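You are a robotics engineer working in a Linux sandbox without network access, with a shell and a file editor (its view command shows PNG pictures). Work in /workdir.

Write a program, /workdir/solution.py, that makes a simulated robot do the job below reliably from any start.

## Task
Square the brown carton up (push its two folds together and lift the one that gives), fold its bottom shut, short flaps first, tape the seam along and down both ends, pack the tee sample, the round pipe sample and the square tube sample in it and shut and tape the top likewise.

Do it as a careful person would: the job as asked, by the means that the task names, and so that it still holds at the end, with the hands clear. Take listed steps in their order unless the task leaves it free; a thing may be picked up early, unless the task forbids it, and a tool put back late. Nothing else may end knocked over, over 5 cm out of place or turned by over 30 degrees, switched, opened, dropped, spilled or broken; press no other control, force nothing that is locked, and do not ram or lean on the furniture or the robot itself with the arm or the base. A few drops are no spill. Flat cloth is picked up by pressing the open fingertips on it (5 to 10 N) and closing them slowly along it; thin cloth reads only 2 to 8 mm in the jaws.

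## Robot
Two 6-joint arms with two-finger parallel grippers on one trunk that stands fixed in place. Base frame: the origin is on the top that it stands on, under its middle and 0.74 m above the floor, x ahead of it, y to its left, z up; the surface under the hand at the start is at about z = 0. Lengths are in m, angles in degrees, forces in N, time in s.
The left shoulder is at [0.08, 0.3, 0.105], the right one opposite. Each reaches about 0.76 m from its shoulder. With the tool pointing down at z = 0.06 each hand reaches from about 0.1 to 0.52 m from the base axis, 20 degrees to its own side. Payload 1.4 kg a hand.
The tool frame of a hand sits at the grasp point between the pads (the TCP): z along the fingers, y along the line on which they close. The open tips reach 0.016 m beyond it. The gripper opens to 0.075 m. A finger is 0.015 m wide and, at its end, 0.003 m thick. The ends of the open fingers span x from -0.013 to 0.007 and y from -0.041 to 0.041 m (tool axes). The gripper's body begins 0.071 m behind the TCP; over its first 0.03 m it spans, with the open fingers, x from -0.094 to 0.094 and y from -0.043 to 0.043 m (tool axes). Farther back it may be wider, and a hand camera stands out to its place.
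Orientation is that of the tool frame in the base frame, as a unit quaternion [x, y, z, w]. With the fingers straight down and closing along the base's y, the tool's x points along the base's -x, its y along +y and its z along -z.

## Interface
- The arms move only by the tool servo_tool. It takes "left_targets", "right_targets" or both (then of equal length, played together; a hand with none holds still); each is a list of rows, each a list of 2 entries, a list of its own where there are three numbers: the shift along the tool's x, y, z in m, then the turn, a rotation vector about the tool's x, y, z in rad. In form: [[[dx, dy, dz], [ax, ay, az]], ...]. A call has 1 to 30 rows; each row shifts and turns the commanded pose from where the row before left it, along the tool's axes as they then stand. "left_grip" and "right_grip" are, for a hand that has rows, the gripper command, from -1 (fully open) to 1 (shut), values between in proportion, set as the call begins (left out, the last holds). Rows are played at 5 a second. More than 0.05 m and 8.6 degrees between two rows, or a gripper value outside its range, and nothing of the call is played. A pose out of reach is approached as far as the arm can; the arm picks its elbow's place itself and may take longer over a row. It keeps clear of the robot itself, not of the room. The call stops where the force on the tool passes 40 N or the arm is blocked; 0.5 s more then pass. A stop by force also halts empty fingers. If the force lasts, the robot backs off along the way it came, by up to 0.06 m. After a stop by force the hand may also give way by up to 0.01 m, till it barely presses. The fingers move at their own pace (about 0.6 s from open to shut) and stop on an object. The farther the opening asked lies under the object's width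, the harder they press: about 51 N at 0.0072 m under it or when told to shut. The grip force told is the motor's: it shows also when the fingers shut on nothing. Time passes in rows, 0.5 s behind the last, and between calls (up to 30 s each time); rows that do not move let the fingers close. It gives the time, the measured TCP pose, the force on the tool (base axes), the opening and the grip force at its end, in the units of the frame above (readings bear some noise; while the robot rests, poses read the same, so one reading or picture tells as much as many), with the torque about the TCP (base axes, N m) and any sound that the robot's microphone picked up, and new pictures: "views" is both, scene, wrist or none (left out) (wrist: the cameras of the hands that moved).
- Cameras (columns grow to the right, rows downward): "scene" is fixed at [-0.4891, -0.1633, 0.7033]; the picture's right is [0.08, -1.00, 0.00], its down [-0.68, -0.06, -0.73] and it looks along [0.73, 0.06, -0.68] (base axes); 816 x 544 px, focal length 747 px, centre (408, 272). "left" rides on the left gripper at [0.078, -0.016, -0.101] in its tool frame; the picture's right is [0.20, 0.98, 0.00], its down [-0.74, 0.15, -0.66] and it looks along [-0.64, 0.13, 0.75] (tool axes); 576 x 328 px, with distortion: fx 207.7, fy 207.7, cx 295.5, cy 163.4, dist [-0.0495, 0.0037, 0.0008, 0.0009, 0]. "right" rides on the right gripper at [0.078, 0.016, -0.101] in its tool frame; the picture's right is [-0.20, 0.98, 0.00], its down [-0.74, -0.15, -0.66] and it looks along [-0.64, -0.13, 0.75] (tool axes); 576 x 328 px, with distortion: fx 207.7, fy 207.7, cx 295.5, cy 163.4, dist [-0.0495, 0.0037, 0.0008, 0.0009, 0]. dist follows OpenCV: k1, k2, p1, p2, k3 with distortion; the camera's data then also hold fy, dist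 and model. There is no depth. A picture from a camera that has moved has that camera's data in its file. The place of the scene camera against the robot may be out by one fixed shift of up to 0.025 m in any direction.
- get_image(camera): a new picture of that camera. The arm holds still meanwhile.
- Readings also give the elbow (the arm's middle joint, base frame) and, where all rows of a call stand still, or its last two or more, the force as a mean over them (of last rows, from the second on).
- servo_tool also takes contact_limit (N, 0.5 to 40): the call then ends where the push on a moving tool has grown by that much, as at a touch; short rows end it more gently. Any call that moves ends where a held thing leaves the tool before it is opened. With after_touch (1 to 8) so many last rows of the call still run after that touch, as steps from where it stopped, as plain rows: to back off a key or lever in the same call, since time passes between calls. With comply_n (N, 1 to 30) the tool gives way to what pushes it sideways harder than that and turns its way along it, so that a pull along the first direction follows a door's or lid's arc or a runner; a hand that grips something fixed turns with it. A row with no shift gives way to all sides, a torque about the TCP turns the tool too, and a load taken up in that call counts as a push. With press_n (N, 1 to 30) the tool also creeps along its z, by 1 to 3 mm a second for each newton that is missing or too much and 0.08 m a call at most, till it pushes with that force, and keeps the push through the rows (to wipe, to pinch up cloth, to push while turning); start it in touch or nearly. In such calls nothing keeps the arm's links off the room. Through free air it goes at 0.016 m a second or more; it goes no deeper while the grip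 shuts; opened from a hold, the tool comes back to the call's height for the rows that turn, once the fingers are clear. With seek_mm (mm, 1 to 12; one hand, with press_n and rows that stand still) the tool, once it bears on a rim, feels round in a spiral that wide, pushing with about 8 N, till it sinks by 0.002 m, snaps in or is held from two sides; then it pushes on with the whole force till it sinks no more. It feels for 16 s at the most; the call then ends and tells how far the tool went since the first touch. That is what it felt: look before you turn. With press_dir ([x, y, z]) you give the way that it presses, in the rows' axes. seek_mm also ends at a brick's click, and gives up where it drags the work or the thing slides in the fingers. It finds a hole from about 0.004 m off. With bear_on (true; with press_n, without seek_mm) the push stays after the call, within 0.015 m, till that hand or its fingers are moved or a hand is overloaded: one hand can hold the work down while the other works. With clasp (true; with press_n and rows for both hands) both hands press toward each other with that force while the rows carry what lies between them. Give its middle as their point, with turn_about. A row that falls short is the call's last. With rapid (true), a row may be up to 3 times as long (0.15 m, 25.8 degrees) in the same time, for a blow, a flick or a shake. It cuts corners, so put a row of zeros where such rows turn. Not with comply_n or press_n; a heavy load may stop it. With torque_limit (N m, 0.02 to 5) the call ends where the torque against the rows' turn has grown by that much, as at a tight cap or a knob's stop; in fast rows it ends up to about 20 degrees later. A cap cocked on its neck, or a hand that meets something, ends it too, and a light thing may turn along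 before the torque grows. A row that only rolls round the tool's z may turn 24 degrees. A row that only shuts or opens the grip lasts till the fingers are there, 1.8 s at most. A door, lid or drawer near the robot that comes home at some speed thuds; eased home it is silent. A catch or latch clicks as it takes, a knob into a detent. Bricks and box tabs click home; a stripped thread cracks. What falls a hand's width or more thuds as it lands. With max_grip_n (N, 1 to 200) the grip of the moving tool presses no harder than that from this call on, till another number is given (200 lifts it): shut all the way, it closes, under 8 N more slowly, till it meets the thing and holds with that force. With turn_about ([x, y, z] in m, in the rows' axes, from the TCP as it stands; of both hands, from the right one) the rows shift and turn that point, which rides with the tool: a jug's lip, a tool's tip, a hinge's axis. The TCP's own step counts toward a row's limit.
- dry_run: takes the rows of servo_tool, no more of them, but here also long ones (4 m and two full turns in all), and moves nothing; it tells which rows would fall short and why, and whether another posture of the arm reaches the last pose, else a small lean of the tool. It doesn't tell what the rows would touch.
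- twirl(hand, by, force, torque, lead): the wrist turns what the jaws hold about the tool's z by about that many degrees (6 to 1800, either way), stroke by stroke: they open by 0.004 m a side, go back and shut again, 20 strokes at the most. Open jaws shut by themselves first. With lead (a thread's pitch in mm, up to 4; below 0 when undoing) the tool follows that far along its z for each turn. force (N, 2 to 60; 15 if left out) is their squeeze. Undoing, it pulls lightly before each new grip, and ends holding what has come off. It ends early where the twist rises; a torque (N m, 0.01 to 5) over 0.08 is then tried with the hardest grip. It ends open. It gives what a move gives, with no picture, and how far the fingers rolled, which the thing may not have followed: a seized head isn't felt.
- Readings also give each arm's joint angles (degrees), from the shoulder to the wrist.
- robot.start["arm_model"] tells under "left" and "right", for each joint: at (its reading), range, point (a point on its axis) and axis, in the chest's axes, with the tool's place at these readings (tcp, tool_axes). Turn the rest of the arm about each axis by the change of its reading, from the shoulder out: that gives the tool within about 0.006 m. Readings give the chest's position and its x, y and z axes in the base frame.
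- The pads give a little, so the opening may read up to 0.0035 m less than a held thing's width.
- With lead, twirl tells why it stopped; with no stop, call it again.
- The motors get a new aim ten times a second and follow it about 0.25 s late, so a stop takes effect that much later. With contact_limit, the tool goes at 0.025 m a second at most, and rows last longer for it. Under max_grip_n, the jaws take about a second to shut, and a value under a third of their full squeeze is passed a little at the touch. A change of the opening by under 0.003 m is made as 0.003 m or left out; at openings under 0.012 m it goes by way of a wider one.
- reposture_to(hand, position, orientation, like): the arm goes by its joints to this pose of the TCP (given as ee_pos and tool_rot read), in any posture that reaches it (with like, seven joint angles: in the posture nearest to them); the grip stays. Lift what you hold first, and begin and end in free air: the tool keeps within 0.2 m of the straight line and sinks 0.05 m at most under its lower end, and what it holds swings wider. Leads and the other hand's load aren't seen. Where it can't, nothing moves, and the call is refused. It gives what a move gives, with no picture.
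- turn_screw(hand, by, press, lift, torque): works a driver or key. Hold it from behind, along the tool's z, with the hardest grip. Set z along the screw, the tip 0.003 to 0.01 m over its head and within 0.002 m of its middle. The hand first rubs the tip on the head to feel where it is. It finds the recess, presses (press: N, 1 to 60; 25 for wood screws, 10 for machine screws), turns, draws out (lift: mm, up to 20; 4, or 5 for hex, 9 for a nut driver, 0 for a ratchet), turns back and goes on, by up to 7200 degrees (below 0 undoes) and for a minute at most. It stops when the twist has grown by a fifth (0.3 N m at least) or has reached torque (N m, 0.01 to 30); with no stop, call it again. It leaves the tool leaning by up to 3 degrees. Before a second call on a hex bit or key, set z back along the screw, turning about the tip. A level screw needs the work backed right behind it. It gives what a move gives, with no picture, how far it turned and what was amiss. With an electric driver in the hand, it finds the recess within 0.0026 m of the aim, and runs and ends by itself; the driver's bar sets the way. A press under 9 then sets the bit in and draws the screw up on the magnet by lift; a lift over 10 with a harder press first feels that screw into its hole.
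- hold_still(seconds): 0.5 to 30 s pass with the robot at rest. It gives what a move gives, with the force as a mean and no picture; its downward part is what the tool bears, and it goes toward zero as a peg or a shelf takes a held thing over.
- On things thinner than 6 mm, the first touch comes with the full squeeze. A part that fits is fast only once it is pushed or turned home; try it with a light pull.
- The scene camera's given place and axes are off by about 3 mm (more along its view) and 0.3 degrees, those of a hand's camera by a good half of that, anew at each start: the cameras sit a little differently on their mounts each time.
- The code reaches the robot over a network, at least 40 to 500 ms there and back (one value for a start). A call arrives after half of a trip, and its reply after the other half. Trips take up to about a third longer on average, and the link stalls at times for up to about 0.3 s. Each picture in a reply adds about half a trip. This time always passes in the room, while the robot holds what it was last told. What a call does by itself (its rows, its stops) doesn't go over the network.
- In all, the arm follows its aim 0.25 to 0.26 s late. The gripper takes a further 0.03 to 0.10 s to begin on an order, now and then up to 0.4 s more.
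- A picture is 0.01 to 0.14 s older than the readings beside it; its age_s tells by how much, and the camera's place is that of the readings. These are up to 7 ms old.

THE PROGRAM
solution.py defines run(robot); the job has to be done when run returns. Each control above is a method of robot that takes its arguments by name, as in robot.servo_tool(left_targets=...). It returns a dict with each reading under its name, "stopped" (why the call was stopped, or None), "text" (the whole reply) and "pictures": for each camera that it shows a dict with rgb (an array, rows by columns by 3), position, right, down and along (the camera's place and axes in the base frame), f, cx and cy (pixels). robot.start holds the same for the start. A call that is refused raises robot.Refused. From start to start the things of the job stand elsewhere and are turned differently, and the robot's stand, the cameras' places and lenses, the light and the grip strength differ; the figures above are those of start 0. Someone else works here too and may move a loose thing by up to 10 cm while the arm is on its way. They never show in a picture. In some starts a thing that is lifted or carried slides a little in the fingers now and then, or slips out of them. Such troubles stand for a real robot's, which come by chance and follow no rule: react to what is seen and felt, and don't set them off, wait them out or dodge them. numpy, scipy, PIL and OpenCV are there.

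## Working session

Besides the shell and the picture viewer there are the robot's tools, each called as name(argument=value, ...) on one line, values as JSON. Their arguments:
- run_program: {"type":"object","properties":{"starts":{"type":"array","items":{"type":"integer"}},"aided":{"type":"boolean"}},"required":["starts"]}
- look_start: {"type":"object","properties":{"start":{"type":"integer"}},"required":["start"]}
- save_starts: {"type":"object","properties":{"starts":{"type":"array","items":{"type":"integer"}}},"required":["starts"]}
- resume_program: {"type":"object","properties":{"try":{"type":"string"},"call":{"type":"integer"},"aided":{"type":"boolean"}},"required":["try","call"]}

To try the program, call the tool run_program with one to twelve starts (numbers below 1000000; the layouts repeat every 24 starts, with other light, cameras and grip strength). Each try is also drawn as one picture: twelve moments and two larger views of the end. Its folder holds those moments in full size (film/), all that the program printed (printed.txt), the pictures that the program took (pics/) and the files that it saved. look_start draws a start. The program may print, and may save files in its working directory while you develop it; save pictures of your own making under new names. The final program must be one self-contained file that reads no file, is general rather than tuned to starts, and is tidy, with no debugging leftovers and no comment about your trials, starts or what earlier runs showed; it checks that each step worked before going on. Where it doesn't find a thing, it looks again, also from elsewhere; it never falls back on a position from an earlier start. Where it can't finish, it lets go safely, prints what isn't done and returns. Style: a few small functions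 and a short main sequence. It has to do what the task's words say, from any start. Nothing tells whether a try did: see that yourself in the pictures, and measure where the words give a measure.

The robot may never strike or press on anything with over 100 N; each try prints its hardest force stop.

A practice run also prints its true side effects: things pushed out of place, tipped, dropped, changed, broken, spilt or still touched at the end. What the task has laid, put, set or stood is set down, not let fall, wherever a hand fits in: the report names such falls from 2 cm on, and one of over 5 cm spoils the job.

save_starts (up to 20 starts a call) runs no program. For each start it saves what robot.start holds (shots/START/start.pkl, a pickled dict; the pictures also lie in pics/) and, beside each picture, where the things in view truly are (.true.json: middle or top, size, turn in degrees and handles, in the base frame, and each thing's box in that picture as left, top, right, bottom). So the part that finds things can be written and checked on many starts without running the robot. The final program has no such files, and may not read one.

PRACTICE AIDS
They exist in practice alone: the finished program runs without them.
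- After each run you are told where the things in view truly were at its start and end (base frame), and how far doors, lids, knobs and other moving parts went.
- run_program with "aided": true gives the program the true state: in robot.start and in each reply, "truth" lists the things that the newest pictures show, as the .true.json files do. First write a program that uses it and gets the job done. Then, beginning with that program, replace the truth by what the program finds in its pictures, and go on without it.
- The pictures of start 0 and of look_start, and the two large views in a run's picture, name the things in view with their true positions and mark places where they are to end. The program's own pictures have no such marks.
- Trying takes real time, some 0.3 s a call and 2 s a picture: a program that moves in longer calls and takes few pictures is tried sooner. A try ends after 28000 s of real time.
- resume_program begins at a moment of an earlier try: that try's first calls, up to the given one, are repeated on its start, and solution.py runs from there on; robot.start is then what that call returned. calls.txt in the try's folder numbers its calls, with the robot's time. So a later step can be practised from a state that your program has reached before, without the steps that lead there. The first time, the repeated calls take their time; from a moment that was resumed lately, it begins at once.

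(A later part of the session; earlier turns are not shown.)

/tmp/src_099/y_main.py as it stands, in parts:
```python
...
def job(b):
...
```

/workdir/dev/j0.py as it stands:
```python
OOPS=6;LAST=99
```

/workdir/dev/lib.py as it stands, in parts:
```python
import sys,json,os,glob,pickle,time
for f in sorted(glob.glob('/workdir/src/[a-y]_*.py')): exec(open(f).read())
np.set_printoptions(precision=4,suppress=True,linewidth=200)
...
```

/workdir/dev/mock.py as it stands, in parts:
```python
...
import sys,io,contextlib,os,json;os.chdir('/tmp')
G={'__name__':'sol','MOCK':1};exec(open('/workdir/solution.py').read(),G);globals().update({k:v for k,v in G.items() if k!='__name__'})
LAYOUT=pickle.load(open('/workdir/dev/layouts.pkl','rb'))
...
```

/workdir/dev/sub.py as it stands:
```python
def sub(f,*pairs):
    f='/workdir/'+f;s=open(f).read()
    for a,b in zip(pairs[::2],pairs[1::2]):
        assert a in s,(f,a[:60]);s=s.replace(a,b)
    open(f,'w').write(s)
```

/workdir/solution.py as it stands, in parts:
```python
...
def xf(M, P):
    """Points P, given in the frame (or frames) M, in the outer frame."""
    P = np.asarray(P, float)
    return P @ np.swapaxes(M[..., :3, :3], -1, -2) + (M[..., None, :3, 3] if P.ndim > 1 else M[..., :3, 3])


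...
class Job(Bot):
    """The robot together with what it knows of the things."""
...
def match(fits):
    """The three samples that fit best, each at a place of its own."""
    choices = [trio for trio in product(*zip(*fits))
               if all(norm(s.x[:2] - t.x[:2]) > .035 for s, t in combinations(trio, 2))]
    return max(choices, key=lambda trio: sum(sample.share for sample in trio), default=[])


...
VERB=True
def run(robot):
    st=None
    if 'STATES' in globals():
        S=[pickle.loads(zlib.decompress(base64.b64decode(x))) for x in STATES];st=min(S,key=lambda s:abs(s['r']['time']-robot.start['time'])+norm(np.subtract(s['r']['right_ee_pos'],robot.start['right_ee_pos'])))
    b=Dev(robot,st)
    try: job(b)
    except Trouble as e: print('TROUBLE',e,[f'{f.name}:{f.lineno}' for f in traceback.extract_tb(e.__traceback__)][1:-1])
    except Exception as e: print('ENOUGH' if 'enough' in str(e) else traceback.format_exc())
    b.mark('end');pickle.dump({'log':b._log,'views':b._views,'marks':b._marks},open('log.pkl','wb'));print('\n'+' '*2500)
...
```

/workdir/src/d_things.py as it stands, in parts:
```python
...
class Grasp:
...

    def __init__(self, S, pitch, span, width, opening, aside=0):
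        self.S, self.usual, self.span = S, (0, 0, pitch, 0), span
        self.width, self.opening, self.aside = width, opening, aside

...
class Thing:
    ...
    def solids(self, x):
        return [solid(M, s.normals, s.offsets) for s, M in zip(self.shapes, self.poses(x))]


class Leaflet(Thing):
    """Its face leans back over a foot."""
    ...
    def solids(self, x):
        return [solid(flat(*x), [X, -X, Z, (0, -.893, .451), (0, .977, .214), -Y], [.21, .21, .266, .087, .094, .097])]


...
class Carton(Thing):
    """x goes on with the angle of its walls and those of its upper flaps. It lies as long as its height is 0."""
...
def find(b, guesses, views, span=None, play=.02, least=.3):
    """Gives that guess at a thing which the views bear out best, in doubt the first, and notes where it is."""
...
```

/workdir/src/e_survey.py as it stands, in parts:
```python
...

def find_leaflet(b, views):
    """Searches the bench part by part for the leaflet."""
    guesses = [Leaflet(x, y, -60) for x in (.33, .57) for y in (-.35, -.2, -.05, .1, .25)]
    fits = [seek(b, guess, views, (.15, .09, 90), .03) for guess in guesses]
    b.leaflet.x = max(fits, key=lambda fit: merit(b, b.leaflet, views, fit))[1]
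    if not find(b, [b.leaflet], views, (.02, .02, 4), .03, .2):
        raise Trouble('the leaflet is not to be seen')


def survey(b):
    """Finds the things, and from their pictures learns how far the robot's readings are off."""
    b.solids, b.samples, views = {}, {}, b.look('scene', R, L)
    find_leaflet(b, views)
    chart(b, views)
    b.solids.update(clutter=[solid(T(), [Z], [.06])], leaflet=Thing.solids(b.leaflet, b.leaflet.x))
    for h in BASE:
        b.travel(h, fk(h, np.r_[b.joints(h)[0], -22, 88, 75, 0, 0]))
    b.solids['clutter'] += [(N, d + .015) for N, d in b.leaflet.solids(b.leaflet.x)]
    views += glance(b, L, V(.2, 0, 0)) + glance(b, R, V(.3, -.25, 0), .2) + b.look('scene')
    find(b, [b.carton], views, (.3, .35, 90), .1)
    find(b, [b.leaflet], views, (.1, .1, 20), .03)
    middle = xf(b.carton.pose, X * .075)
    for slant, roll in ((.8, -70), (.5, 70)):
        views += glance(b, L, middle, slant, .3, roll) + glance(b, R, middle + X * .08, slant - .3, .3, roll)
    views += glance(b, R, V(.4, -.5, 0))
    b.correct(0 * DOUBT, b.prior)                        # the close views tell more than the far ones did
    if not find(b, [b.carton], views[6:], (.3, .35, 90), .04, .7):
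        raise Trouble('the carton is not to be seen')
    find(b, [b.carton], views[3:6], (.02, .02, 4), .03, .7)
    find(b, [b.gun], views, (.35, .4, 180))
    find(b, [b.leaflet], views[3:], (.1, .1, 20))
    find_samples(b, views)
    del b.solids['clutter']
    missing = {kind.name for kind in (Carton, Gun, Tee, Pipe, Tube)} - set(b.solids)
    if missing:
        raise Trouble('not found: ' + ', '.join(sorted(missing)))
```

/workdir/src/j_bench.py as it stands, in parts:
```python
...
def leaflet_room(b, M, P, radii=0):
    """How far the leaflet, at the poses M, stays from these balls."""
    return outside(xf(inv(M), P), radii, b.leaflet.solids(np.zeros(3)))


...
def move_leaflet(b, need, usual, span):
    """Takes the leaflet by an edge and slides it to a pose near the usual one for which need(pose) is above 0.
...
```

```bash
cd /workdir && python3 - <<'E'
exec(open('dev/sub.py').read())
sub('src/e_survey.py','''    find(b, [b.leaflet], views, (.1, .1, 20), .03)
    middle''','''    find_leaflet(b, views)
    middle''')
E
cat src/f_handle.py src/y_main.py src/k_pack.py
```

```text
# ---------------------------------------------------------------- handling things

REST = {L: V(-75, -35, 95, 60, 0, 0), R: V(-45, -35, 95, 60, 0, 0)}
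HUB = V(.038, .01, .055)        # the top of the gun's roll


def withdraw(b, h):
    b.travel(h, fk(h, REST[h]))


def bring(b, goals, gaps=()):
    """Takes the hands to their goals one after the other, the second first out of the way if need be."""
    for i, (h, goal) in enumerate(goals.items()):
        idle = not i and not b.push[OTHER[h]]
        gap = dict(gaps).get(h)
        if idle and b.room(h, ik(h, goal)[0], list(b.solids), tips=.03) < min(.015, b.fit(h, [goal], ['arm'], None)):
            withdraw(b, OTHER[h])
        try:
            b.travel(h, goal, gap)
        except Blocked:
            if not idle:
                raise
            withdraw(b, OTHER[h])
            b.travel(h, goal, gap)


def see(b, *guesses, least=.6):
    """Finds a thing anew and gives the guess that fits. Where the cameras don't show it, they look from elsewhere."""
    thing, views = guesses[0], b.look()
    middle, found = xf(thing.pose, Z * (.1 if thing.name == 'carton' else .02)), find(b, guesses, views, least=least)
    for i, (h, slant, roll) in enumerate(((R, .6, 0), (L, .7, 0), (R, 1, 70), (L, 1, -70), (R, .3, -70))):
        if not found and not b.push[h] + b.borne[h] and norm(middle - BASE[h]) < .85:
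            b.solids[thing.name] = [part for guess in guesses for part in guess.solids(guess.x)]
            with suppress(Blocked):
                views += glance(b, h, middle, slant, .3, roll) + b.look('scene')
                span, enough = tuple(thing.span + V(.02, .02, 3) * i), least - (least - .45) * i / 4
                found = find(b, guesses, views, span, least=enough) or find(b, guesses, views[-2:], span, least=least)
    found = found or find(b, guesses, views, least=.38)
    if not found:
        note(b, thing)
        raise Trouble(f'the {thing.name} is not to be seen')
    return found


def inspect(b, thing):
    """Finds a small thing anew from close by."""
    with suppress(Blocked):
        b.peer(R, xf(thing.pose, Z * .02), unit((thing.pose[:3, 3] - BASE[R]) * (1, 1, 0)) * .5 - Z, .24)
    see(b, thing)


def approach(b, thing, plan, gaps=()):
    """Brings the hands to the poses of plan(), and does so anew if the thing has been moved meanwhile."""
    for _ in range(4):
        before = thing.pose
        bring(b, plan(), gaps)
        in_view = find(b, [thing], b.look(), least=.5)
        if not in_view:
            see(b, thing, least=.5)
        moved, turned = dist(thing.pose, before)
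        if moved < .012 and (wrap(turned, 180) ** 2 < 36 or isinstance(thing, Pipe)):
            return None if in_view else bring(b, plan(), gaps)
    raise Trouble(f'the {thing.name} does not stay put')


def clearance(b, P, radii, skip=()):
    """How far the balls that fill a thing stay from the robot's stand and from other things."""
    return np.min([g.min(-1) - .012 for g in off_stand(P, radii).values()] + [outside(P, radii, b.obstacles(skip))], 0)


def standing_room(b, thing, pose):
    """How much room a small thing has at this pose, also from the edge of the bench."""
    P = xf(pose, thing.balls[:, :3])
    inland = (b.bench[1] - P[..., :4, :] @ b.bench[0].T).min((-1, -2)) - .045
    return np.minimum(inland, clearance(b, P, thing.balls[:, 3], [thing.name]) - .01)


def backed(M, by=.03):
    """The tool pose from which to go to M."""
    return shift(M, (Z - M[..., :3, 2]) * by)


def eased(M, h=R):
    """The hand's pose M, leaning outward where its wrist would have to bend too far."""
    q = ik(h, M)[0]
    lean = rz(q[..., 0]) @ ry(-.6 * np.clip(q[..., 3] - 78, 0, 20)) @ rz(-q[..., 0])
    return T(M[..., :3, 3], lean @ M[..., :3, :3])


def unladen(b, **solids):
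    """The robot as it would be with empty hands, and with these obstacles changed."""
    other = copy(b)
    other.load, other.solids = dict.fromkeys(BASE, NOTHING), {**b.solids, **solids}
    return other


def grasp_room(b, thing, M, opening, skip=()):
    return b.fit(R, [M, eased(backed(M))], (thing.name, 'arm', *skip), opening)


def best_grasp(b, thing, upright=False, skip=()):
    """How much room the right hand has to take the thing, by which grasp, and how that is varied."""
    def best(grasp):
        def room(*x):
            return grasp_room(b, thing, thing.pose @ grasp.pose(*x), grasp.opening, skip)

        x = choose(room, grasp.usual, grasp.span, .006 if thing is b.gun else .012)
        return min(room(*x), .012) - .0001 * norm(x - grasp.usual) / 5, grasp, x

    return max(map(best, thing.grasps(upright)), key=lambda choice: choice[0])


def haul(b, gun):
    """Draws the gun under the open fingertips to where the right hand can take it, if there is such a way."""
    def hand(pose, head, pitch, z=0):
        return tip(pose, HUB + Z * z, head, pitch)

    def room(x, y, yaw, *angles):
        way = [flat(*(a + (z - a) * t for a, z in zip(gun.x, (x, y, yaw)))) for t in (0, .5, 1)]
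        hands = [hand(pose, *angles, z) for pose in way for z in (0, .03)]
        return np.min([b.fit(R, hands, (gun.name, 'arm'), .05), standing_room(b, gun, way[2]) + .01,
                       standing_room(b, gun, way[1]) + .025, grasp_room(b, gun, way[2] @ M, .06) - .004], 0)

    def plan():
        outward = gun.x[:2] - BASE[R][:2]
        usual = *(gun.x[:2] - unit(outward) * .1), gun.x[2], deg(np.arctan2(*outward[::-1])) - gun.x[2], 72
        x[:] = choose(room, usual, (.2, .2, 30, 45, 22), .012)
        print('#haul', I(gun.x * MM), I(x * (1000, 1000, 1, 1, 1)), round(float(room(*x)), 3))
        return {R: hand(gun.pose, *x[3:], .03)}

    x, M = np.zeros(5), gun.grasps(False)[0].pose(0, 0, 80, 0)
    plan()
    if room(*x) > -.006:
        approach(b, gun, plan, {R: .05})
        gun.home = gun.x.copy() if gun.home is None else gun.home
        start, goal = gun.pose, flat(*x[:3])
        b.goal[R] = b.touch(R, hand(start, *x[3:]))
        b.press(R, -9 * Z)
        path = [pose @ inv(start) @ b.goal[R] for pose in line(start, goal, .01, 2)]
        b.push[R] = [(unit((path[-1] - b.goal[R])[:3, 3]) * 4 - 9 * Z, END)]
        b.follow({R: path}, .012, 2)
        b.say('hauled', R)
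        b.relax(R)
        b.nudge(R, Z * .04)
        gun.x = x[:3]
        see(b, gun)


def pick(b, thing, upright=False):
    """Takes the thing with the right hand."""
    def plan():
        choice[:] = _, grasp, x = best_grasp(b, thing, upright)
        return {R: eased(backed(thing.pose @ grasp.pose(*x)))}

    choice = []
    for _ in range(2):
        if thing is b.gun and best_grasp(b, thing)[0] < -.005:
            haul(b, thing)
    approach(b, thing, plan, {R: thing.grasps(upright)[0].opening})
    above, (room, grasp, x) = plan()[R], choice
    print('#grasp', thing.name, I(x * V(1000, 1, 1, 1)), round(float(room), 3))
    if room < -.008:
        raise Blocked(f'no room to take the {thing.name}')
    if dist(above, b.goal[R])[1] > 20:
        bring(b, {R: above})
    M = thing.pose @ grasp.pose(*x)
    b.move(R, lerp(M, above, .6))
    b.settle(R)
    b.move(R, M, .01)
    b.settle(R)
    b.grip(R, 1)
    b.say('grip', R)
    if abs(b.gap(R) + .001 - grasp.width) > .004:
        raise Trouble(f'the {thing.name} was missed')
    if thing.home is None:
        thing.home = thing.x.copy()
    b.held = thing, inv(grasp.pose(*x * (1, 0, 1, 0)))
    b.load[R] = np.c_[xf(b.held[1], thing.balls[:, :3]), thing.balls[:, 3]]
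    b.borne[R] = [(Z * thing.weight, b.load[R][:4, :3].mean(0) * .6 + b.held[1][:3, 3] * .4)]
    del b.solids[thing.name]
    with suppress(Short):
        b.move(R, above, .012)


def lower(b, M):
    """Lowers what the right hand holds till it stands, with the hand at about M."""
    b.move(R, lerp(M, eased(shift(M, Z * .06)), .33), .02)
    b.settle(R)
    if norm((b.pose(R) - b.goal[R])[:2, 3]) > .02:
        raise Trouble(f'the {b.held[0].name} has met something')
    b.move(R, shift(M, Z * .008), .006)
    b.borne[R] = []
    b.move(R, shift(b.touch(R, M), Z * -.001))
    b.say('set', R)


def release(b, wider):
    """Opens the right hand by so much, and notes where the thing from it is."""
    thing, hold = b.held
    pose = b.pose(R) @ hold
    thing.x = V(*pose[:2, 3], yaw_of(pose))
    b.held, b.load[R], b.borne[R] = None, NOTHING, []
    note(b, thing)
    b.grip(R, jaws(min(b.gap(R) + wider, .075)))


def put(b, pose):
    """Sets what the right hand holds down on the bench."""
    M = pose @ inv(b.held[1])
    bring(b, {R: eased(shift(M, Z * .06))})
    lower(b, M)
    release(b, .035)
    b.move(R, eased(backed(b.goal[R])), .015)


def free_spot(b, usual, span, zone=(), need=lambda pose: 1):
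    """A pose on the open bench and outside the zone where the right hand can set what it holds, and the room there."""
    def room(x, y, yaw):
        pose = flat(x, y, yaw)
        M = pose @ inv(hold)
        gaps = [standing_room(b, thing, pose), outside(xf(pose, thing.balls[:, :3]), thing.balls[:, 3], zone) + .015,
                grasp_room(bare, thing, M, .06), ik(R, shift(M, Z * .012))[1] / 400]
        return np.minimum(need(pose), np.min(gaps, 0))

    (thing, hold), bare = b.held, unladen(b, carton=[(N, d + .008) for N, d in b.solids['carton']])
    x = choose(room, usual, span, .012)
    print('#spot', thing.name, I(x * MM), round(float(room(*x)), 3))
    return flat(*x), room(*x)


def within(thing, zone):
    return outside(xf(thing.pose, thing.balls[:, :3]), thing.balls[:, 3], zone) < -.012


def set_aside(b, thing, zone):
    """Moves the thing out of the zone, if it lies there."""
    if within(thing, zone):
        pick(b, thing)
        place = b.pose(R) @ b.held[1]
        put(b, free_spot(b, (*place[:2, 3], yaw_of(place)), (.35, .35, 90), zone)[0])
        see(b, thing, least=.5)


# ---------------------------------------------------------------- the job

STEPS = (('finding the things', survey), ('making room', make_room), ('squaring the carton up', square_up),
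         ('turning it bottom up', turn_bottom_up), ('folding its bottom', shut), ('taping its bottom', tape),
         ('turning it upright', turn_upright), ('packing the tee', lambda b: pack(b, Tee)),
         ('packing the pipe', lambda b: pack(b, Pipe)), ('packing the tube', lambda b: pack(b, Tube)),
         ('folding its top', shut), ('taping its top', tape), ('putting things back', tidy))


def unload(b):
    """Sets down what the right hand still holds."""
    if b.held:
        put(b, free_spot(b, b.held[0].x, (.1, .1, 45))[0])


def let_go(b):
    """Takes the force off, backs the hands away, and sets down what the right one holds or looks where it fell."""
    b.relax(L, R)
    lost = b.held[0] if b.held and b.gap(R) < .002 else None
    if lost:
        release(b, .03)
    for h in BASE:
        with suppress(Trouble):
            b.goal[h] = b.pose(h)
            if not (h == R and b.held) and b.now[h + '_gripper_force'] > 10 and b.gap(h) > .0005:
                b.grip(h, jaws(min(b.gap(h) + .02, .075)))
            b.move(h, eased(backed(b.goal[h], .025), h), .01)
    with suppress(Trouble):
        withdraw(b, L)
    with suppress(Trouble):
        if lost:
            see(b, lost, least=.5)
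        unload(b)
        withdraw(b, R)


def review(b):
    """Finds the carton anew after a trouble, whatever has become of it."""
    c, guesses = b.carton, []
    if c.height == LYING and c.x[4:].max() < 45:
        guesses = [c.but(angle=a) for a in (2, 30, 55, 90)] + [c.but(FOLDING, 88, height=BOTTOM_UP)]
    elif c.height != UPRIGHT and c.x[4:].min() > 80:
        guesses = turned(c.but(FOLDING))
    b.carton, views = see(b, c, *guesses), b.look()
    for i in range(4) if b.carton.height else ():
        guesses = [b.carton.folded(i, a) for a in (3, 55) if a < b.carton.x[4 + i] - 25]
        b.carton = (guesses and find(b, [b.carton] + guesses, views, (.01, .01, 3)) or b.carton).but()
    if b.carton.x[4 + FAR] < 38:                         # the short flaps may not be far enough in
        b.carton.x[4:] = np.minimum(b.carton.x[4:], 75)


def attempt(b, step):
    """Does a step, up to four times over; gives the last trouble if it never worked."""
    for again in range(4):
        try:
            if again and step is not survey:
                unload(b)
                review(b)
            return step(b)
        except Trouble as why:
            trouble = why
            b.oops(why)
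            let_go(b)
    return trouble


def job(b):
    for i, (name, step) in enumerate(STEPS):
        if i < b.done: continue
        trouble = attempt(b, step)
        if trouble:
            print(f'Not done: {", ".join(name for name, _ in STEPS[i:])} ({trouble}).')
            return
        b.done = i + 1; b.mark(f's{i}')
        if i == b.last: return
    print('The carton is packed and taped.')


# ---------------------------------------------------------------- packing

BERTHS = {Tee: (.047, 10), Pipe: (-.047, 0), Tube: (.005, 0)}     # across the carton, and how the hand leans there


def fetch(b, thing):
    """Takes a sample straight from above. One that lies too far off for that is first set down nearer."""
    for _ in range(3):
        see(b, thing, least=.5)
        if best_grasp(b, thing, True)[0] > .002:
            return pick(b, thing, True)
        if best_grasp(b, thing, skip=(Gun.name, *b.samples))[0] < -.002:
            draw_near(b)
        bring_closer(b, thing)
    raise Trouble(f'the {thing.name} cannot be taken from above')


def put_in(b, thing):
    """Sets a sample down in the middle of the carton's length, where the short flaps will pass over it."""
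    def inside(y, z, lean):
        return b.carton.pose @ T((0, y, z), rx(lean) @ pointing(0, 90))

    y, lean = BERTHS[type(thing)]
    withdraw(b, L)
    fetch(b, thing)
    approach(b, b.carton, lambda: {R: inside(.005, .24, 19)})
    b.settle(R)
    M = inside(y, .007, lean) @ T(-b.held[1][:3, 3] * (0, 1, 1))
    way = [inside(.005, .24, 19), inside(.005, .17, 8), inside(0, .125, 0), shift(M, Z * .045)]
    for pose in way:
        b.move(R, pose, .015)
        b.settle(R)
        b.say('in', R)
    lower(b, M)
    if dist(b.pose(R), M)[0] > .016:
        raise Trouble(f'the {thing.name} does not go down into the carton')
    release(b, .009)
    for pose in way[::-1]:
        b.move(R, pose, .015)


def pack(b, kind):
    thing = b.samples[kind.name]
    if (abs(xf(inv(b.carton.pose), thing.pose[:3, 3])[:2]) > (LONG, SHORT)).any():
        put_in(b, thing)
    del b.samples[thing.name], b.solids[thing.name]
```

```bash
cd /workdir && ./mk.sh dev/j0.py; (dev/mm.sh 7,23 2,14 "START|TROUBLE|ENOUGH|Not done|Error|File|packed|! reach" > /tmp/mm_out.txt 2>&1 &); sleep 1; sed -n 1,60p src/a_geo.py
```

```text
"""Square a flat carton up, shut and tape its bottom, pack three samples, shut and tape its top."""
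from contextlib import suppress
from copy import copy
from itertools import combinations, product

import cv2
import numpy as np
from scipy.linalg import block_diag
from scipy.spatial import ConvexHull
from scipy.spatial.transform import Rotation

rad, deg, norm = np.radians, np.degrees, np.linalg.norm


class Trouble(Exception):
    """A step did not work."""


class Blocked(Trouble):
    """A hand cannot get where it should; nothing has moved."""


class Short(Trouble):
    """A hand fell short of a pose without meeting anything."""


# ---------------------------------------------------------------- geometry (m, degrees, 4x4 poses)

def V(*a):
    return np.stack(np.broadcast_arrays(*a), -1).astype(float)


def unit(v):
    return np.asarray(v, float) / norm(v)


def wrap(a, period=360):
    return (a + period / 2) % period - period / 2


def turn(axis, angle):
    i, j = (axis + 1) % 3, (axis + 2) % 3
    M = np.zeros(np.shape(angle) + (3, 3))
    M[..., axis, axis] = 1
    M[..., i, i] = M[..., j, j] = np.cos(rad(angle))
    M[..., j, i] = np.sin(rad(angle))
    M[..., i, j] = -M[..., j, i]
    return M


def rx(a):
    return turn(0, a)


def ry(a):
    return turn(1, a)


def rz(a):
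    return turn(2, a)
```

```bash
cd /workdir && grep -n "b\.say\|b\.mark\|gunsay\|oops\|print(\|b\.done\|b\.last\| I(\|MM\b" src/[a-y]_*.py | cut -c1-170; python3 -c "import pyflakes" ; python3 -c "import pycodestyle"; python3 --version
```

```text
src/f_handle.py:130:        print('#haul', I(gun.x * MM), I(x * (1000, 1000, 1, 1, 1)), round(float(room(*x)), 3))
src/f_handle.py:144:        b.say('hauled', R)
src/f_handle.py:163:    print('#grasp', thing.name, I(x * V(1000, 1, 1, 1)), round(float(room), 3))
src/f_handle.py:174:    b.say('grip', R)
src/f_handle.py:196:    b.say('set', R)
src/f_handle.py:229:    print('#spot', thing.name, I(x * MM), round(float(room(*x)), 3))
src/g_square.py:178:        print('#pins', {h: (I(a), round(float(pin_room(b, h, way, a, ('carton', 'arm'))), 3)) for h, a in angles.items()})
src/g_square.py:190:        b.say('pin', L, R)
src/g_square.py:239:        print('#nip', I(grasp * (1, 1000)), round(float(nip_room(b, way, *grasp)), 3))
src/g_square.py:251:    b.say('nip', L)
src/g_square.py:260:    b.say('over', L)
src/g_square.py:263:    b.say('down', L)
src/h_flaps.py:33:    print('#way', h, I(best), round(float(room(*best)), 3))
src/h_flaps.py:52:    print('#stop', h, I(best), round(float(room(*best)), 3))
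src/h_flaps.py:76:    b.say('held', h, other)
src/h_flaps.py:138:    b.say('pinch', L)
src/h_flaps.py:170:    b.say('down', L)
src/i_tape.py:25:    print('#hold', round(share, 2), I(x * V(1000, 1000, 1000, 1, 1, 1)))
src/i_tape.py:39:    b.say('hold', L)
src/i_tape.py:51:    print('#aside', I(angles))
src/i_tape.py:57:    b.say('side', L)
src/i_tape.py:65:        b.gunsay(Q, (x, z, slope, ahead, down), roller)
src/i_tape.py:86:    b.mark('aside')
src/i_tape.py:130:    print('#tint', I(np.nan_to_num(np.fmax.reduce(votes), nan=-9.9) * 10))
src/i_tape.py:158:    b.gunsay(seam(b.carton), (0,) * 5, xf(b.held[1], ROLLER[:3, 3]))
src/i_tape.py:162:    b.mark('held')
src/i_tape.py:167:    b.mark('put')
src/j_bench.py:47:        print('#leaflet', h, swing, I(x * V(1000, 1000, 1, 1000, 1)), round(float(room(h, swing, *x)), 3))
src/j_bench.py:61:    b.say('edge', h)
src/j_bench.py:64:        b.say('slid', h)
src/j_bench.py:91:    print('#rake', thing.name, I(x * V(1, 1, 1, 1000)), round(float(room(*x)), 3))
src/j_bench.py:95:    b.say('hover', R)
src/j_bench.py:99:    b.say(f'hook {z:.3f}', R)
src/j_bench.py:102:    b.say('raked', R)
src/j_bench.py:201:    b.mark('leaflet')
src/k_pack.py:35:        b.say('in', R)
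src/y_main.py:64:            b.oops(why)
src/y_main.py:71:        if i < b.done: continue
src/y_main.py:74:            print(f'Not done: {", ".join(name for name, _ in STEPS[i:])} ({trouble}).')
src/y_main.py:76:        b.done = i + 1; b.mark(f's{i}')
src/y_main.py:77:        if i == b.last: return
src/y_main.py:78:    print('The carton is packed and taped.')
Python 3.13.15Traceback (most recent call last):
  File "<string>", line 1, in <module>
    import pyflakes
ModuleNotFoundError: No module named 'pyflakes'
Traceback (most recent call last):
  File "<string>", line 1, in <module>
    import pycodestyle
ModuleNotFoundError: No module named 'pycodestyle'
```

```bash
cd /workdir && cat src/i_tape.py src/j_bench.py
```

```text
# ---------------------------------------------------------------- taping

ROLLER = T((.141, -.05, .029), rz(-5))      # on the gun
RIM = LONG + WALL + .0125                   # where the roller runs on an end wall


def seam(c):
    """The frame of the seam: x runs from the right end, where the tape starts, to the left one."""
    return c.pose @ T(Z * (c.height + HINGE[FAR] + WALL / 2), rz(180))


def gun_at(Q, x, z, slope):
    """The gun with its roller at x and z of the seam Q, and its handle leading and rising by slope."""
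    return Q @ T((x, 0, z), ry(-slope) @ frame(Y, -X)) @ inv(ROLLER)


def check_hold(b):
    """Looks how the gun sits in the fingers."""
    load, b.load[R] = b.load[R], NOTHING
    views, b.load[R] = b.look(), load
    held = Held(b.pose(R), *b.held)
    share, x, _, _ = locate(b, held, views, held.x, .02)
    print('#hold', round(share, 2), I(x * V(1000, 1000, 1000, 1, 1, 1)))
    if share < .3 or b.gap(R) < .015:
        raise Trouble('the tape gun has slipped')
    b.held = b.gun, held.slipped(x)


def hold_seam(b):
    """The open left hand presses both long flaps flat, and leans against the gun that is to come."""
    c = b.carton
    b.move(L, on_top(c, -.04, 0, .045, 0, 42), .01)
    for z, ahead, down, gap in ((.025, 0, 4, .06), (.01, .5, 10, .049), (0, 2, 14, .042)):
        b.push[L] = [(c.pose[:3, :3] @ V(ahead, 0, -down), END)]
        b.play({L: line(b.goal[L], on_top(c, -.04, 0, z, 0, 45), .004)}, {L: jaws(gap)})
    b.bear(L, c.pose[:3, :3] @ V(3, 0, -17 if c.height == UPRIGHT else -19))
    b.say('hold', L)
    b.carton = see(b, c.but(upper=np.full(4, 90)))


def hold_aside(b):
    """The left hand makes way for the gun, and holds the carton down by its far edge."""
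    c = b.carton
    b.relax(L)
    b.move(L, on_top(c, -.04, 0, .03, 0, 45), .01)
    lane = box(c.pose, (-.25, -.029, 0), (.15, .029, 1))
    angles = choose(lambda *x: b.fit(L, [on_top(c, -.035, .06, z, *x) for z in (0, .03)], ('carton', 'arm'), 0, [lane]),
                    (-45, 42, -25), (20, 10, 45), .012)
    print('#aside', I(angles))
    b.move(L, on_top(c, -.035, .06, .03, *angles), grip=1)
    b.settle(L)
    b.move(L, on_top(c, -.035, .06, 0, *angles), .008)
    b.press(L, c.pose[:3, :3] @ V(-1.2, 0, -8))
    b.bear(L, c.pose[:3, :3] @ V(-2.5, 0, -16))
    b.say('side', L)


def stroke(b):
    """Rolls the tape up the right end, along the seam and down the left end, and tilts the gun to cut it."""
    def roll(x, z, slope, ahead=0, down=0):
        b.push[R] = [(Q[:3, 0] * ahead - Z * down, roller)]
        b.play({R: line(b.goal[R], gun_at(Q @ T(steer), x, z, slope) @ inv(hold), .006, 3)})
        b.gunsay(Q, (x, z, slope, ahead, down), roller)
        x, y, z = xf(inv(Q) @ b.pose(R), roller)
        if abs(y) > .025 or (abs(x) < .1 and z < -.012):
            raise Trouble('the tape gun is off its way')
        steer[1] = np.clip(steer[1] - .6 * y, -.015, .015)
        return x, z

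    Q, hold, steer = seam(b.carton) @ T(Y * -.004 * (b.carton.height == BOTTOM_UP)), b.held[1], np.zeros(3)
    roller = xf(hold, ROLLER[:3, 3])
    for ahead in (0, 2.5, 5, 5):
        roll(-RIM, -.06, 93, ahead)
    for z in (-.045, -.028):
        wall = roll(-RIM, z, 92, 5, -2)[0]
    for up in np.arange(-.016, .03, .004):
        x, z = roll(wall, up, 90, 4.5, -2)
        if x > wall + .012 and z > -.005:
            break
    z = roll(max(x + .004, -.105), z, 86, 2, 5)[1]
    z = roll(-.085, z, 80, 0, 9)[1]
    x, z = roll(-.06, z, 72, 0, 10)
    hold_aside(b)
    b.mark('aside')
    aim = -.06
    while x < .085 and aim < .13:
        aim += np.clip((.095 - x) / 2, .008, .028)
        x, z = roll(aim, z, 66 - 120 * aim, 0, 10)
    for aim in np.arange(aim, .17, .005):
        if roll(aim, z, 54, 0, 5.5)[1] < z - .003:
            break
    z -= .0125
    roll(RIM + .003, z - .003, 42, 0, 1)
    for first in np.arange(.006, .03, .004):
        if roll(RIM, z - first, 38, -2, 1)[1] < z - .005:
            break
    push, quiet = 5.8, 0
    for depth in (first, max(first, .024), .042, .06, .06, .06):     # the tape is heard as long as the roller lays it
        roll(RIM, z - depth, 38, -push, 1)
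        quiet = 0 if b.heard('rip') else quiet + 1
        push = min(push + 1.3 * (quiet > 0), 10.5)
        if depth == .06 and quiet < 2:
            break
    for slope in (46, 54, 60, 66, 72):
        roll(RIM, z - .06, slope, -4.5)
        if slope > 50 and b.heard('snap'):
            break
    roll(RIM + .025, z - .06, slope)
    roll(RIM + .025, .045, 66)
    b.relax(L, R)
    b.move(L, backed(b.goal[L], .022), .012)


def bare(b, views):
    """Where the tape belongs, from end to end: 1 where the views show none, 0 where they do, else not a number."""
    Q, leg = seam(b.carton), np.linspace(-.04, -.008, 4)
    P = np.vstack([V(-.114, 0, leg), V(np.linspace(-.1, .1, 17), 0, 0), V(.114, 0, leg[::-1])])
    normals = np.where(P[:, 2:] < 0, X * np.sign(P[:, :1]), Z) @ Q[:3, :3].T
    across = xf(Q, P + V(-.05, -.01, .01, .05)[:, None, None] * Y)
    votes = []
    for view in views:
        view.screens = []
        r, _, blue = view.logs(1)
        tint, rays = view.at(r - blue, view.pixels(across)), view.pose[:3, 3] - across[1]
        clear = ~view.hidden(across) & (tint > .27) & ((rays * normals).sum(1) > .25 * norm(rays, axis=1))
        strip, card = (np.where(clear[k], tint[k], np.nan) for k in ([1, 2], [0, 3]))
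        votes.append(np.fmax(*strip) - np.fmin(*card) - abs(np.nan_to_num(card[0] - card[1])))
    print('#tint', I(np.nan_to_num(np.fmax.reduce(votes), nan=-9.9) * 10))
    return np.heaviside(.14 - np.fmax.reduce(votes), 0)


def taped(b):
    """Whether the tape runs along the seam and down both ends."""
    b.carton = see(b, *[b.carton.but(upper=(94, a, 94, a)) for a in (90, 53)])
    Q, views = seam(b.carton), b.look()
    for h, x, way in ((L, .114, -X - Z * .7), (R, -.114, X - Z * .7), (L, .04, -Z), (R, -.04, -Z)):
        if np.isnan(bare(b, views)[slice(12, None) if h == L else slice(13)]).any():
            with suppress(Blocked):
                b.peer(h, xf(Q, (x, 0, -.02)), Q[:3, :3] @ way, .22)
                views += b.look(h, 'scene')
    parts = np.split(bare(b, views), (4, 21))
    return b.carton.x[4 + NEAR] > 80 and all((part == 1).sum() < min(2, (part == 0).sum()) for part in parts)


def tape(b):
    """Tapes the seam on top. After the second one the gun goes back where it was found."""
    if b.carton.x[4 + NEAR] > 80 and taped(b):
        return
    slide(b, TAPING)
    pick(b, b.gun)
    rest = b.gun.home if b.carton.height == UPRIGHT else b.gun.x
    approach(b, b.carton, lambda: {R: gun_at(seam(b.carton), -.16, -.06, 93) @ inv(b.held[1]),
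                                   L: on_top(b.carton, -.045, 0, .07, 0, 36)}, {L: .071})
    b.settle(L, R)
    check_hold(b)
    b.gunsay(seam(b.carton), (0,) * 5, xf(b.held[1], ROLLER[:3, 3]))
    b.move(R, gun_at(seam(b.carton), -.16, -.06, 93) @ inv(b.held[1]))
    hold_seam(b)
    b.settle(R)
    b.mark('held')
    stroke(b)
    with suppress(Blocked):
        withdraw(b, L)
    put(b, free_spot(b, rest, (.02, .02, 12))[0])
    b.mark('put')
    if not taped(b):
        raise Trouble('the tape does not cover the seam')


# ---------------------------------------------------------------- making room on the bench

FOOT = grid(np.linspace(-.21, .21, 15), (-.096, 0, .096), [.015])     # of the leaflet
HOOK = V(.153, -.052, .053)     # the rim of the gun's roller


def leaflet_room(b, M, P, radii=0):
    """How far the leaflet, at the poses M, stays from these balls."""
    return outside(xf(inv(M), P), radii, b.leaflet.solids(np.zeros(3)))


def by_edge(h, M, up, pitch, off=0, aslant=0):
    """Jaws on the side edge of the leaflet's face."""
    edge = T(xf(Leaflet.parts[0], V(.2 * SIDE[h], .006, up)), rz(-SIDE[h] * aslant))
    return M @ edge @ T(axes=Leaflet.parts[0, :3, :3] @ pointing(180 * (h == R), pitch)) @ T(Z * -off)


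def swung(h, M, angle):
    """Where the leaflet gets to when its edge is drawn forward till it has turned by the angle."""
    pivot = T((-.087 * SIDE[h], -.03, 0))
    return M @ pivot @ flat(0, 0, -SIDE[h] * angle) @ inv(pivot)


def move_leaflet(b, need, usual, span):
    """Takes the leaflet by an edge and slides it to a pose near the usual one for which need(pose) is above 0.

    Where no hand can line up with an edge, the open jaws first swing the leaflet round."""
    def room(h, swing, x, y, yaw, up, pitch):
        M, start = flat(x, y, yaw), b.leaflet.pose
        hand = [by_edge(h, place, up, pitch, off, aslant) for off in (0, .04)
                for place, aslant in ((start, swing), (swung(h, start, swing), 0), (M, 0))]
        folded = ik(h, np.stack(np.broadcast_arrays(*hand)))[0][..., 2].max(0)
        return np.min([need(M), b.fit(h, hand, ('leaflet', 'arm'), .04) * 5 + .01, (170 - folded) / 300,
                       outside(xf(M, FOOT), 0, b.obstacles(['leaflet'])) * 5], 0)

    def best(h, swing):
        x = choose(lambda *x: room(h, swing, *x), (*usual, .13, 15), (*span, .1, 13), .02)
        return min(room(h, swing, *x), .015) - .03 * norm(x[:2] - usual[:2]) - swing / 2000, h, swing, x

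    def plan():
        choices = [best(h, 0) for h in BASE]
        if max(choices)[0] < -.012:
            choices += [best(h, swing) for h in BASE for swing in (14, 26)]
        choice[:] = _, h, swing, x = max(choices)
        print('#leaflet', h, swing, I(x * V(1000, 1000, 1, 1000, 1)), round(float(room(h, swing, *x)), 3))
        return {h: by_edge(h, b.leaflet.pose, *x[3:], .04, swing)}

    choice = []
    approach(b, b.leaflet, plan, {L: .05, R: .05})
    (_, h, swing, x), start = choice, b.leaflet.pose
    if b.leaflet.home is None:
        b.leaflet.home = b.leaflet.x.copy()
    for off in (.035, 0):
        with suppress(Short):
            b.move(h, by_edge(h, start, *x[3:], off, swing), .01)
            b.settle(h)
    b.play({h: [by_edge(h, swung(h, start, a), *x[3:], 0, swing - a) for a in range(swing + 1)]})
    b.grip(h, 1)
    b.say('edge', h)
    if b.gap(h) > .001:
        b.follow({h: [by_edge(h, M, *x[3:]) for M in line(swung(h, start, swing), flat(*x[:3]), .01, 1.5)]})
        b.say('slid', h)
        b.relax(h)
        b.leaflet.x = x[:3]
        note(b, b.leaflet)
    b.grip(h, jaws(.04))
    with suppress(Short):
        b.move(h, b.goal[h] @ T(Z * -.04), .01)
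    see(b, b.leaflet, least=.45)


def rake(b, thing):
    """Draws a far sample nearer with the nose of the gun that the right hand holds; tells whether there was room."""
    def hook(turn, lean, drawn, z):
        head = deg(np.arctan2(*(p - BASE[R])[1::-1]))
        u = rz(head + turn)[..., 0]
        behind = abs(u @ thing.pose[:3, :3]) @ thing.half + .022 - drawn
        axes = rz(head) @ ry(90 - lean) @ rx(180) @ rz(9)
        return T(p + u * behind[..., None] + Z * z, axes) @ T(-HOOK) @ inv(b.held[1])

    def room(turn, first, last, drawn):
        poses = [hook(turn, *at, z) for at in ((first, 0), (last, drawn)) for z in (.005, .07)]
        lane = p + Z * .01 + V(1, .7, .4)[:, None] * (poses[2] - poses[0])[..., None, :3, 3]
        return np.minimum(b.fit(R, poses, (thing.name, 'arm')), outside(lane, .02, b.obstacles([thing.name])))

    p = thing.pose[:3, 3]
    usual = 0, 18, 10, np.clip(distance(thing) - .5, .11, .16)
    turn, first, last, drawn = x = choose(room, usual, (35, 22, 25, .04), .015)
    print('#rake', thing.name, I(x * V(1, 1, 1, 1000)), round(float(room(*x)), 3))
    if room(*x) < -.01:
        return False
    bring(b, {R: hook(turn, first, 0, .08)})
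    b.say('hover', R)
    with suppress(Short):
        b.move(R, hook(turn, first, 0, -.014), .005)
    z = (b.pose(R) - hook(turn, first, 0, 0))[2, 3]
    b.say(f'hook {z:.3f}', R)
    with suppress(Short):
        b.play({R: line(hook(turn, first, .003, min(z, .015)), hook(turn, last, drawn, min(z, .015) + .003), .006)})
    b.say('raked', R)
    step = (drawn - .02) * unit((hook(turn, 0, .1, 0) - hook(turn, 0, 0, 0))[:2, 3])
    b.solids[thing.name] = [part for t in (0, .33, .67, 1) for part in thing.solids(thing.x + V(*step * t, 0))]
    thing.x[:2] += step * .6
    with suppress(Short):
        b.nudge(R, Z * .07, .015)
    return True


def lane(thing):
    """The strip of the bench along which a far sample is drawn."""
    return box(flat(*thing.x[:2], deg(np.arctan2(*(thing.x[:2] - BASE[R][:2])[::-1]))), (-.2, -.07, -1), (0, .07, 1))


def draw_near(b, zone=()):
    """Rakes the samples one by one, each over a clear bench, till the right hand reaches them all."""
    for _ in range(7):
        far = out_of_reach(b)
        if not far:
            return
        lanes = [lane(thing) for thing in far]
        for thing in sorted(b.samples.values(), key=distance):
            if thing not in far and within(thing, lanes):
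                with suppress(Blocked):
                    bring_closer(b, thing, [*zone, *lanes])
        pick(b, b.gun)
        check_hold(b)
        raked = next((thing for thing in far if rake(b, thing)), far[0])
        del lanes[far.index(raked)]
        put(b, free_spot(b, b.gun.x, (.35, .35, 90), [*zone, *lanes])[0])
        for thing in far:
            if norm(thing.x[:2] - raked.x[:2]) < .2:
                inspect(b, thing)


def foreseen(b):
    """The robot as it will be when the carton stands open for packing."""
    carton = b.carton if b.carton.height == UPRIGHT else turned(b.carton.but(TAPING))[1]
    return unladen(b, carton=carton.solids(carton.x))


def bring_closer(b, thing, zone=()):
    """Sets a sample down outside the zone, if possible where it can be taken straight from above."""
    others = [other for other in (b.gun, *b.samples.values()) if other is not thing]
    if best_grasp(b, thing)[0] < 0:
        _, grasp, x = best_grasp(b, thing, skip=[other.name for other in others])
        P, radii, _, _ = b.balls(R, ik(R, thing.pose @ grasp.pose(*x))[0], grasp.opening)
        for other in others:
            set_aside(b, other, [*zone, *[box(T(p), [-r - .015] * 3, [r + .015] * 3) for p, r in zip(P, radii)]])
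    pick(b, thing)
    usual, later = (.5, -.35, yaw_of(b.pose(R) @ b.held[1])), foreseen(b)
    for again in ([g.pose(*g.usual) for g in thing.grasps(True)], [inv(b.held[1])]):
        spot, room = free_spot(b, usual, (.25, .35, 90), zone, lambda pose: np.max(
            [grasp_room(later, thing, pose @ M, .06) for M in again], 0) - .006)
        if room > 0:
            break
    put(b, spot)
    see(b, thing, least=.5)


def work_zone(b):
    """The part of the bench that the carton is going to pass over, with room for the right hand at its end."""
    flats = [area(lerp(b.carton.pose, OPENING, t), -.12, .265, -.13, .13) for t in (.2, .6, 1)]
    return flats + [area(OPENING, .2, .335, -.1, .06)] + turning_zone()


def distance(thing):
    return norm(thing.x[:2] - BASE[R][:2])


def out_of_reach(b):
    """The samples that lie too far off for the right hand, the nearest first."""
    return [thing for thing in sorted(b.samples.values(), key=distance)
            if distance(thing) > .53 and best_grasp(unladen(b), thing, skip=(Gun.name, *b.samples))[0] < .007]


def arm_room(b):
    """Balls that fill the arms where they come near the leaflet: at the carton, and out at the samples."""
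    hands = [(L, anchor(OPENING)), (L, on_top(b.carton.but(TAPING, height=UPRIGHT), -.035, .06, 0, -42, 45))]
    lanes = []
    for thing in b.samples.values():
        room, grasp, x = best_grasp(b, thing, skip=list(b.solids))
        if room < .007:
            lanes.append((np.linspace(BASE[R], V(*thing.x[:2], .06), 12), [.06] * 12))
        elif distance(thing) > .45:
            hands.append((R, thing.pose @ grasp.pose(*x)))
    return [np.concatenate(part) for part in zip(*[b.balls(h, ik(h, M)[0], 0)[:2] for h, M in hands], *lanes)]


def make_room(b):
    """Gets the leaflet and the small things out of the carton's way, and the samples within reach."""
    def need(M):
        return np.minimum(leaflet_room(b, M, *arms), outside(xf(M, FOOT), 0, zone) + .006)

    arms, zone = arm_room(b), work_zone(b)
    for least in (-.007, -.012, -.02):
        if need(b.leaflet.pose) < least:
            with suppress(Blocked):
                move_leaflet(b, need, b.leaflet.x, (.3, .3, 40))
    b.mark('leaflet')
    zone.append(solid(T(), [-Y], [.12]))
    draw_near(b, zone)
    set_aside(b, b.gun, zone[:-1])
    for thing in sorted(b.samples.values(), key=distance):
        if within(thing, zone[:-1]) or best_grasp(foreseen(b), thing, skip=(Gun.name, *b.samples))[0] < .002:
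            bring_closer(b, thing, zone)


def astray(thing):
    return thing.home is not None and (V(*dist(thing.pose, flat(*thing.home))) > (.032, 24)).any()


def tidy(b):
    """Puts back what was moved, first sliding the carton from the leaflet's place, and takes the hands away."""
    def room(x, y, yaw):
        C = flat(x, y, yaw)
        pins = [pin_room(b, h, [C @ T(Z * .07)], usual, ('carton', 'arm', 'leaflet')) for h, usual in PINS.items()]
        return np.min([leaflet_room(b, flat(*b.leaflet.home), xf(C, base)) + .007,
                       clearance(b, xf(C, base), 0, ('carton', 'leaflet'))] + pins, 0)

    base = grid(np.linspace(-.114, .114, 9), np.linspace(-.08, .08, 7), [0])
    for _ in range(3):
        if astray(see(b, b.gun)):
            pick(b, b.gun)
            put(b, free_spot(b, b.gun.home, (.02, .02, 12))[0])
        if astray(b.leaflet):
            if leaflet_room(b, flat(*b.leaflet.home), xf(b.carton.pose, base)) < -.012:
                slide(b, flat(*choose(room, b.carton.x[:3], (.15, .15, 35), .015)))
            move_leaflet(b, lambda M: leaflet_room(b, M, xf(b.carton.pose, base)) + .015, b.leaflet.home, (.02, .02, 20))
    for h in BASE:
        withdraw(b, h)
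    if astray(b.gun) or astray(b.leaflet):
        raise Trouble('not everything is back in its place')
```

```bash
cd /workdir && python3 - <<'E'
exec(open('dev/sub.py').read())
sub('src/y_main.py','''        except Trouble as why:
            trouble = why''','''        except (Trouble, ValueError) as why:
            trouble = why''')
sub('src/j_bench.py','''            move_leaflet(b, lambda M: leaflet_room(b, M, xf(b.carton.pose, base)) + .015, b.leaflet.home, (.02, .02, 20))
''','''            beside = xf(b.carton.pose, base)
            move_leaflet(b, lambda M: leaflet_room(b, M, beside) + .015, b.leaflet.home, (.02, .02, 20))
''')
sub('src/d_things.py','''    for view in views:
        view.screens = [] if isinstance(thing, (Carton, Leaflet)) else b.solids.get('carton', []) + b.solids.get('leaflet', [])
''','''    screens = () if isinstance(thing, (Carton, Leaflet)) else (Carton.name, Leaflet.name)
    for view in views:
        view.screens = [part for name in screens for part in b.solids.get(name, [])]
''')
E
cat > dev/final.py <<'E'
"""Builds the final solution.py from src, without the debugging lines, and checks it."""
import glob,re,ast,sys,builtins
text=''.join(open(f).read() for f in sorted(glob.glob('/workdir/src/[a-y]_*.py')))
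drop=re.compile(r"^\s*(b\.say\(|b\.mark\(|b\.gunsay\(|b\.oops\(|print\('#|if i < b\.done|b\.done =|if i == b\.last)")
text='\n'.join(l for l in text.split('\n') if not drop.match(l))
text=text.replace("def job(b):\n","def run(robot):\n    b = Job(robot)\n")
out=sys.argv[1] if len(sys.argv)>1 else '/workdir/solution.py'
tree=ast.parse(text);open(out,'w').write(text)
for i,l in enumerate(text.split('\n'),1):
    if len(l)>120: print('long',i,len(l))
    if l!=l.rstrip(): print('trailing',i)
loads={n.id for n in ast.walk(tree) if isinstance(n,ast.Name) and isinstance(n.ctx,ast.Load)}
attrs={n.attr for n in ast.walk(tree) if isinstance(n,ast.Attribute) and isinstance(n.ctx,ast.Load)}
stores={n.id for n in ast.walk(tree) if isinstance(n,ast.Name) and not isinstance(n.ctx,ast.Load)}|{n.name for n in ast.walk(tree) if isinstance(n,(ast.FunctionDef,ast.ClassDef,ast.ExceptHandler))}|{n.arg for n in ast.walk(tree) if isinstance(n,ast.arg)}|{a.asname or a.name for n in ast.walk(tree) if isinstance(n,(ast.Import,ast.ImportFrom)) for a in n.names}
print('undefined',loads-stores-set(dir(builtins)))
print('unused anywhere',stores-loads-attrs-{'_',None,'__init__','run'})
print('attributes never read',{n.attr for n in ast.walk(tree) if isinstance(n,ast.Attribute) and isinstance(n.ctx,ast.Store)}-attrs)
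for f in ast.walk(tree):
    if isinstance(f,ast.FunctionDef):
        ld={n.id for n in ast.walk(f) if isinstance(n,ast.Name) and isinstance(n.ctx,ast.Load)}
        st={n.id for n in ast.walk(f) if isinstance(n,ast.Name) and isinstance(n.ctx,ast.Store)}|{a.arg for a in f.args.args}
        u=st-ld-{'_','self'}
        if u: print('unused in',f.name,u)
print(len(text.split('\n')),'lines')
E
python3 dev/final.py /tmp/final.py; cat /tmp/mm_out.txt
```

```text
undefined set()
unused anywhere set()
attributes never read set()
unused in grasps {'upright'}
2476 lines
```

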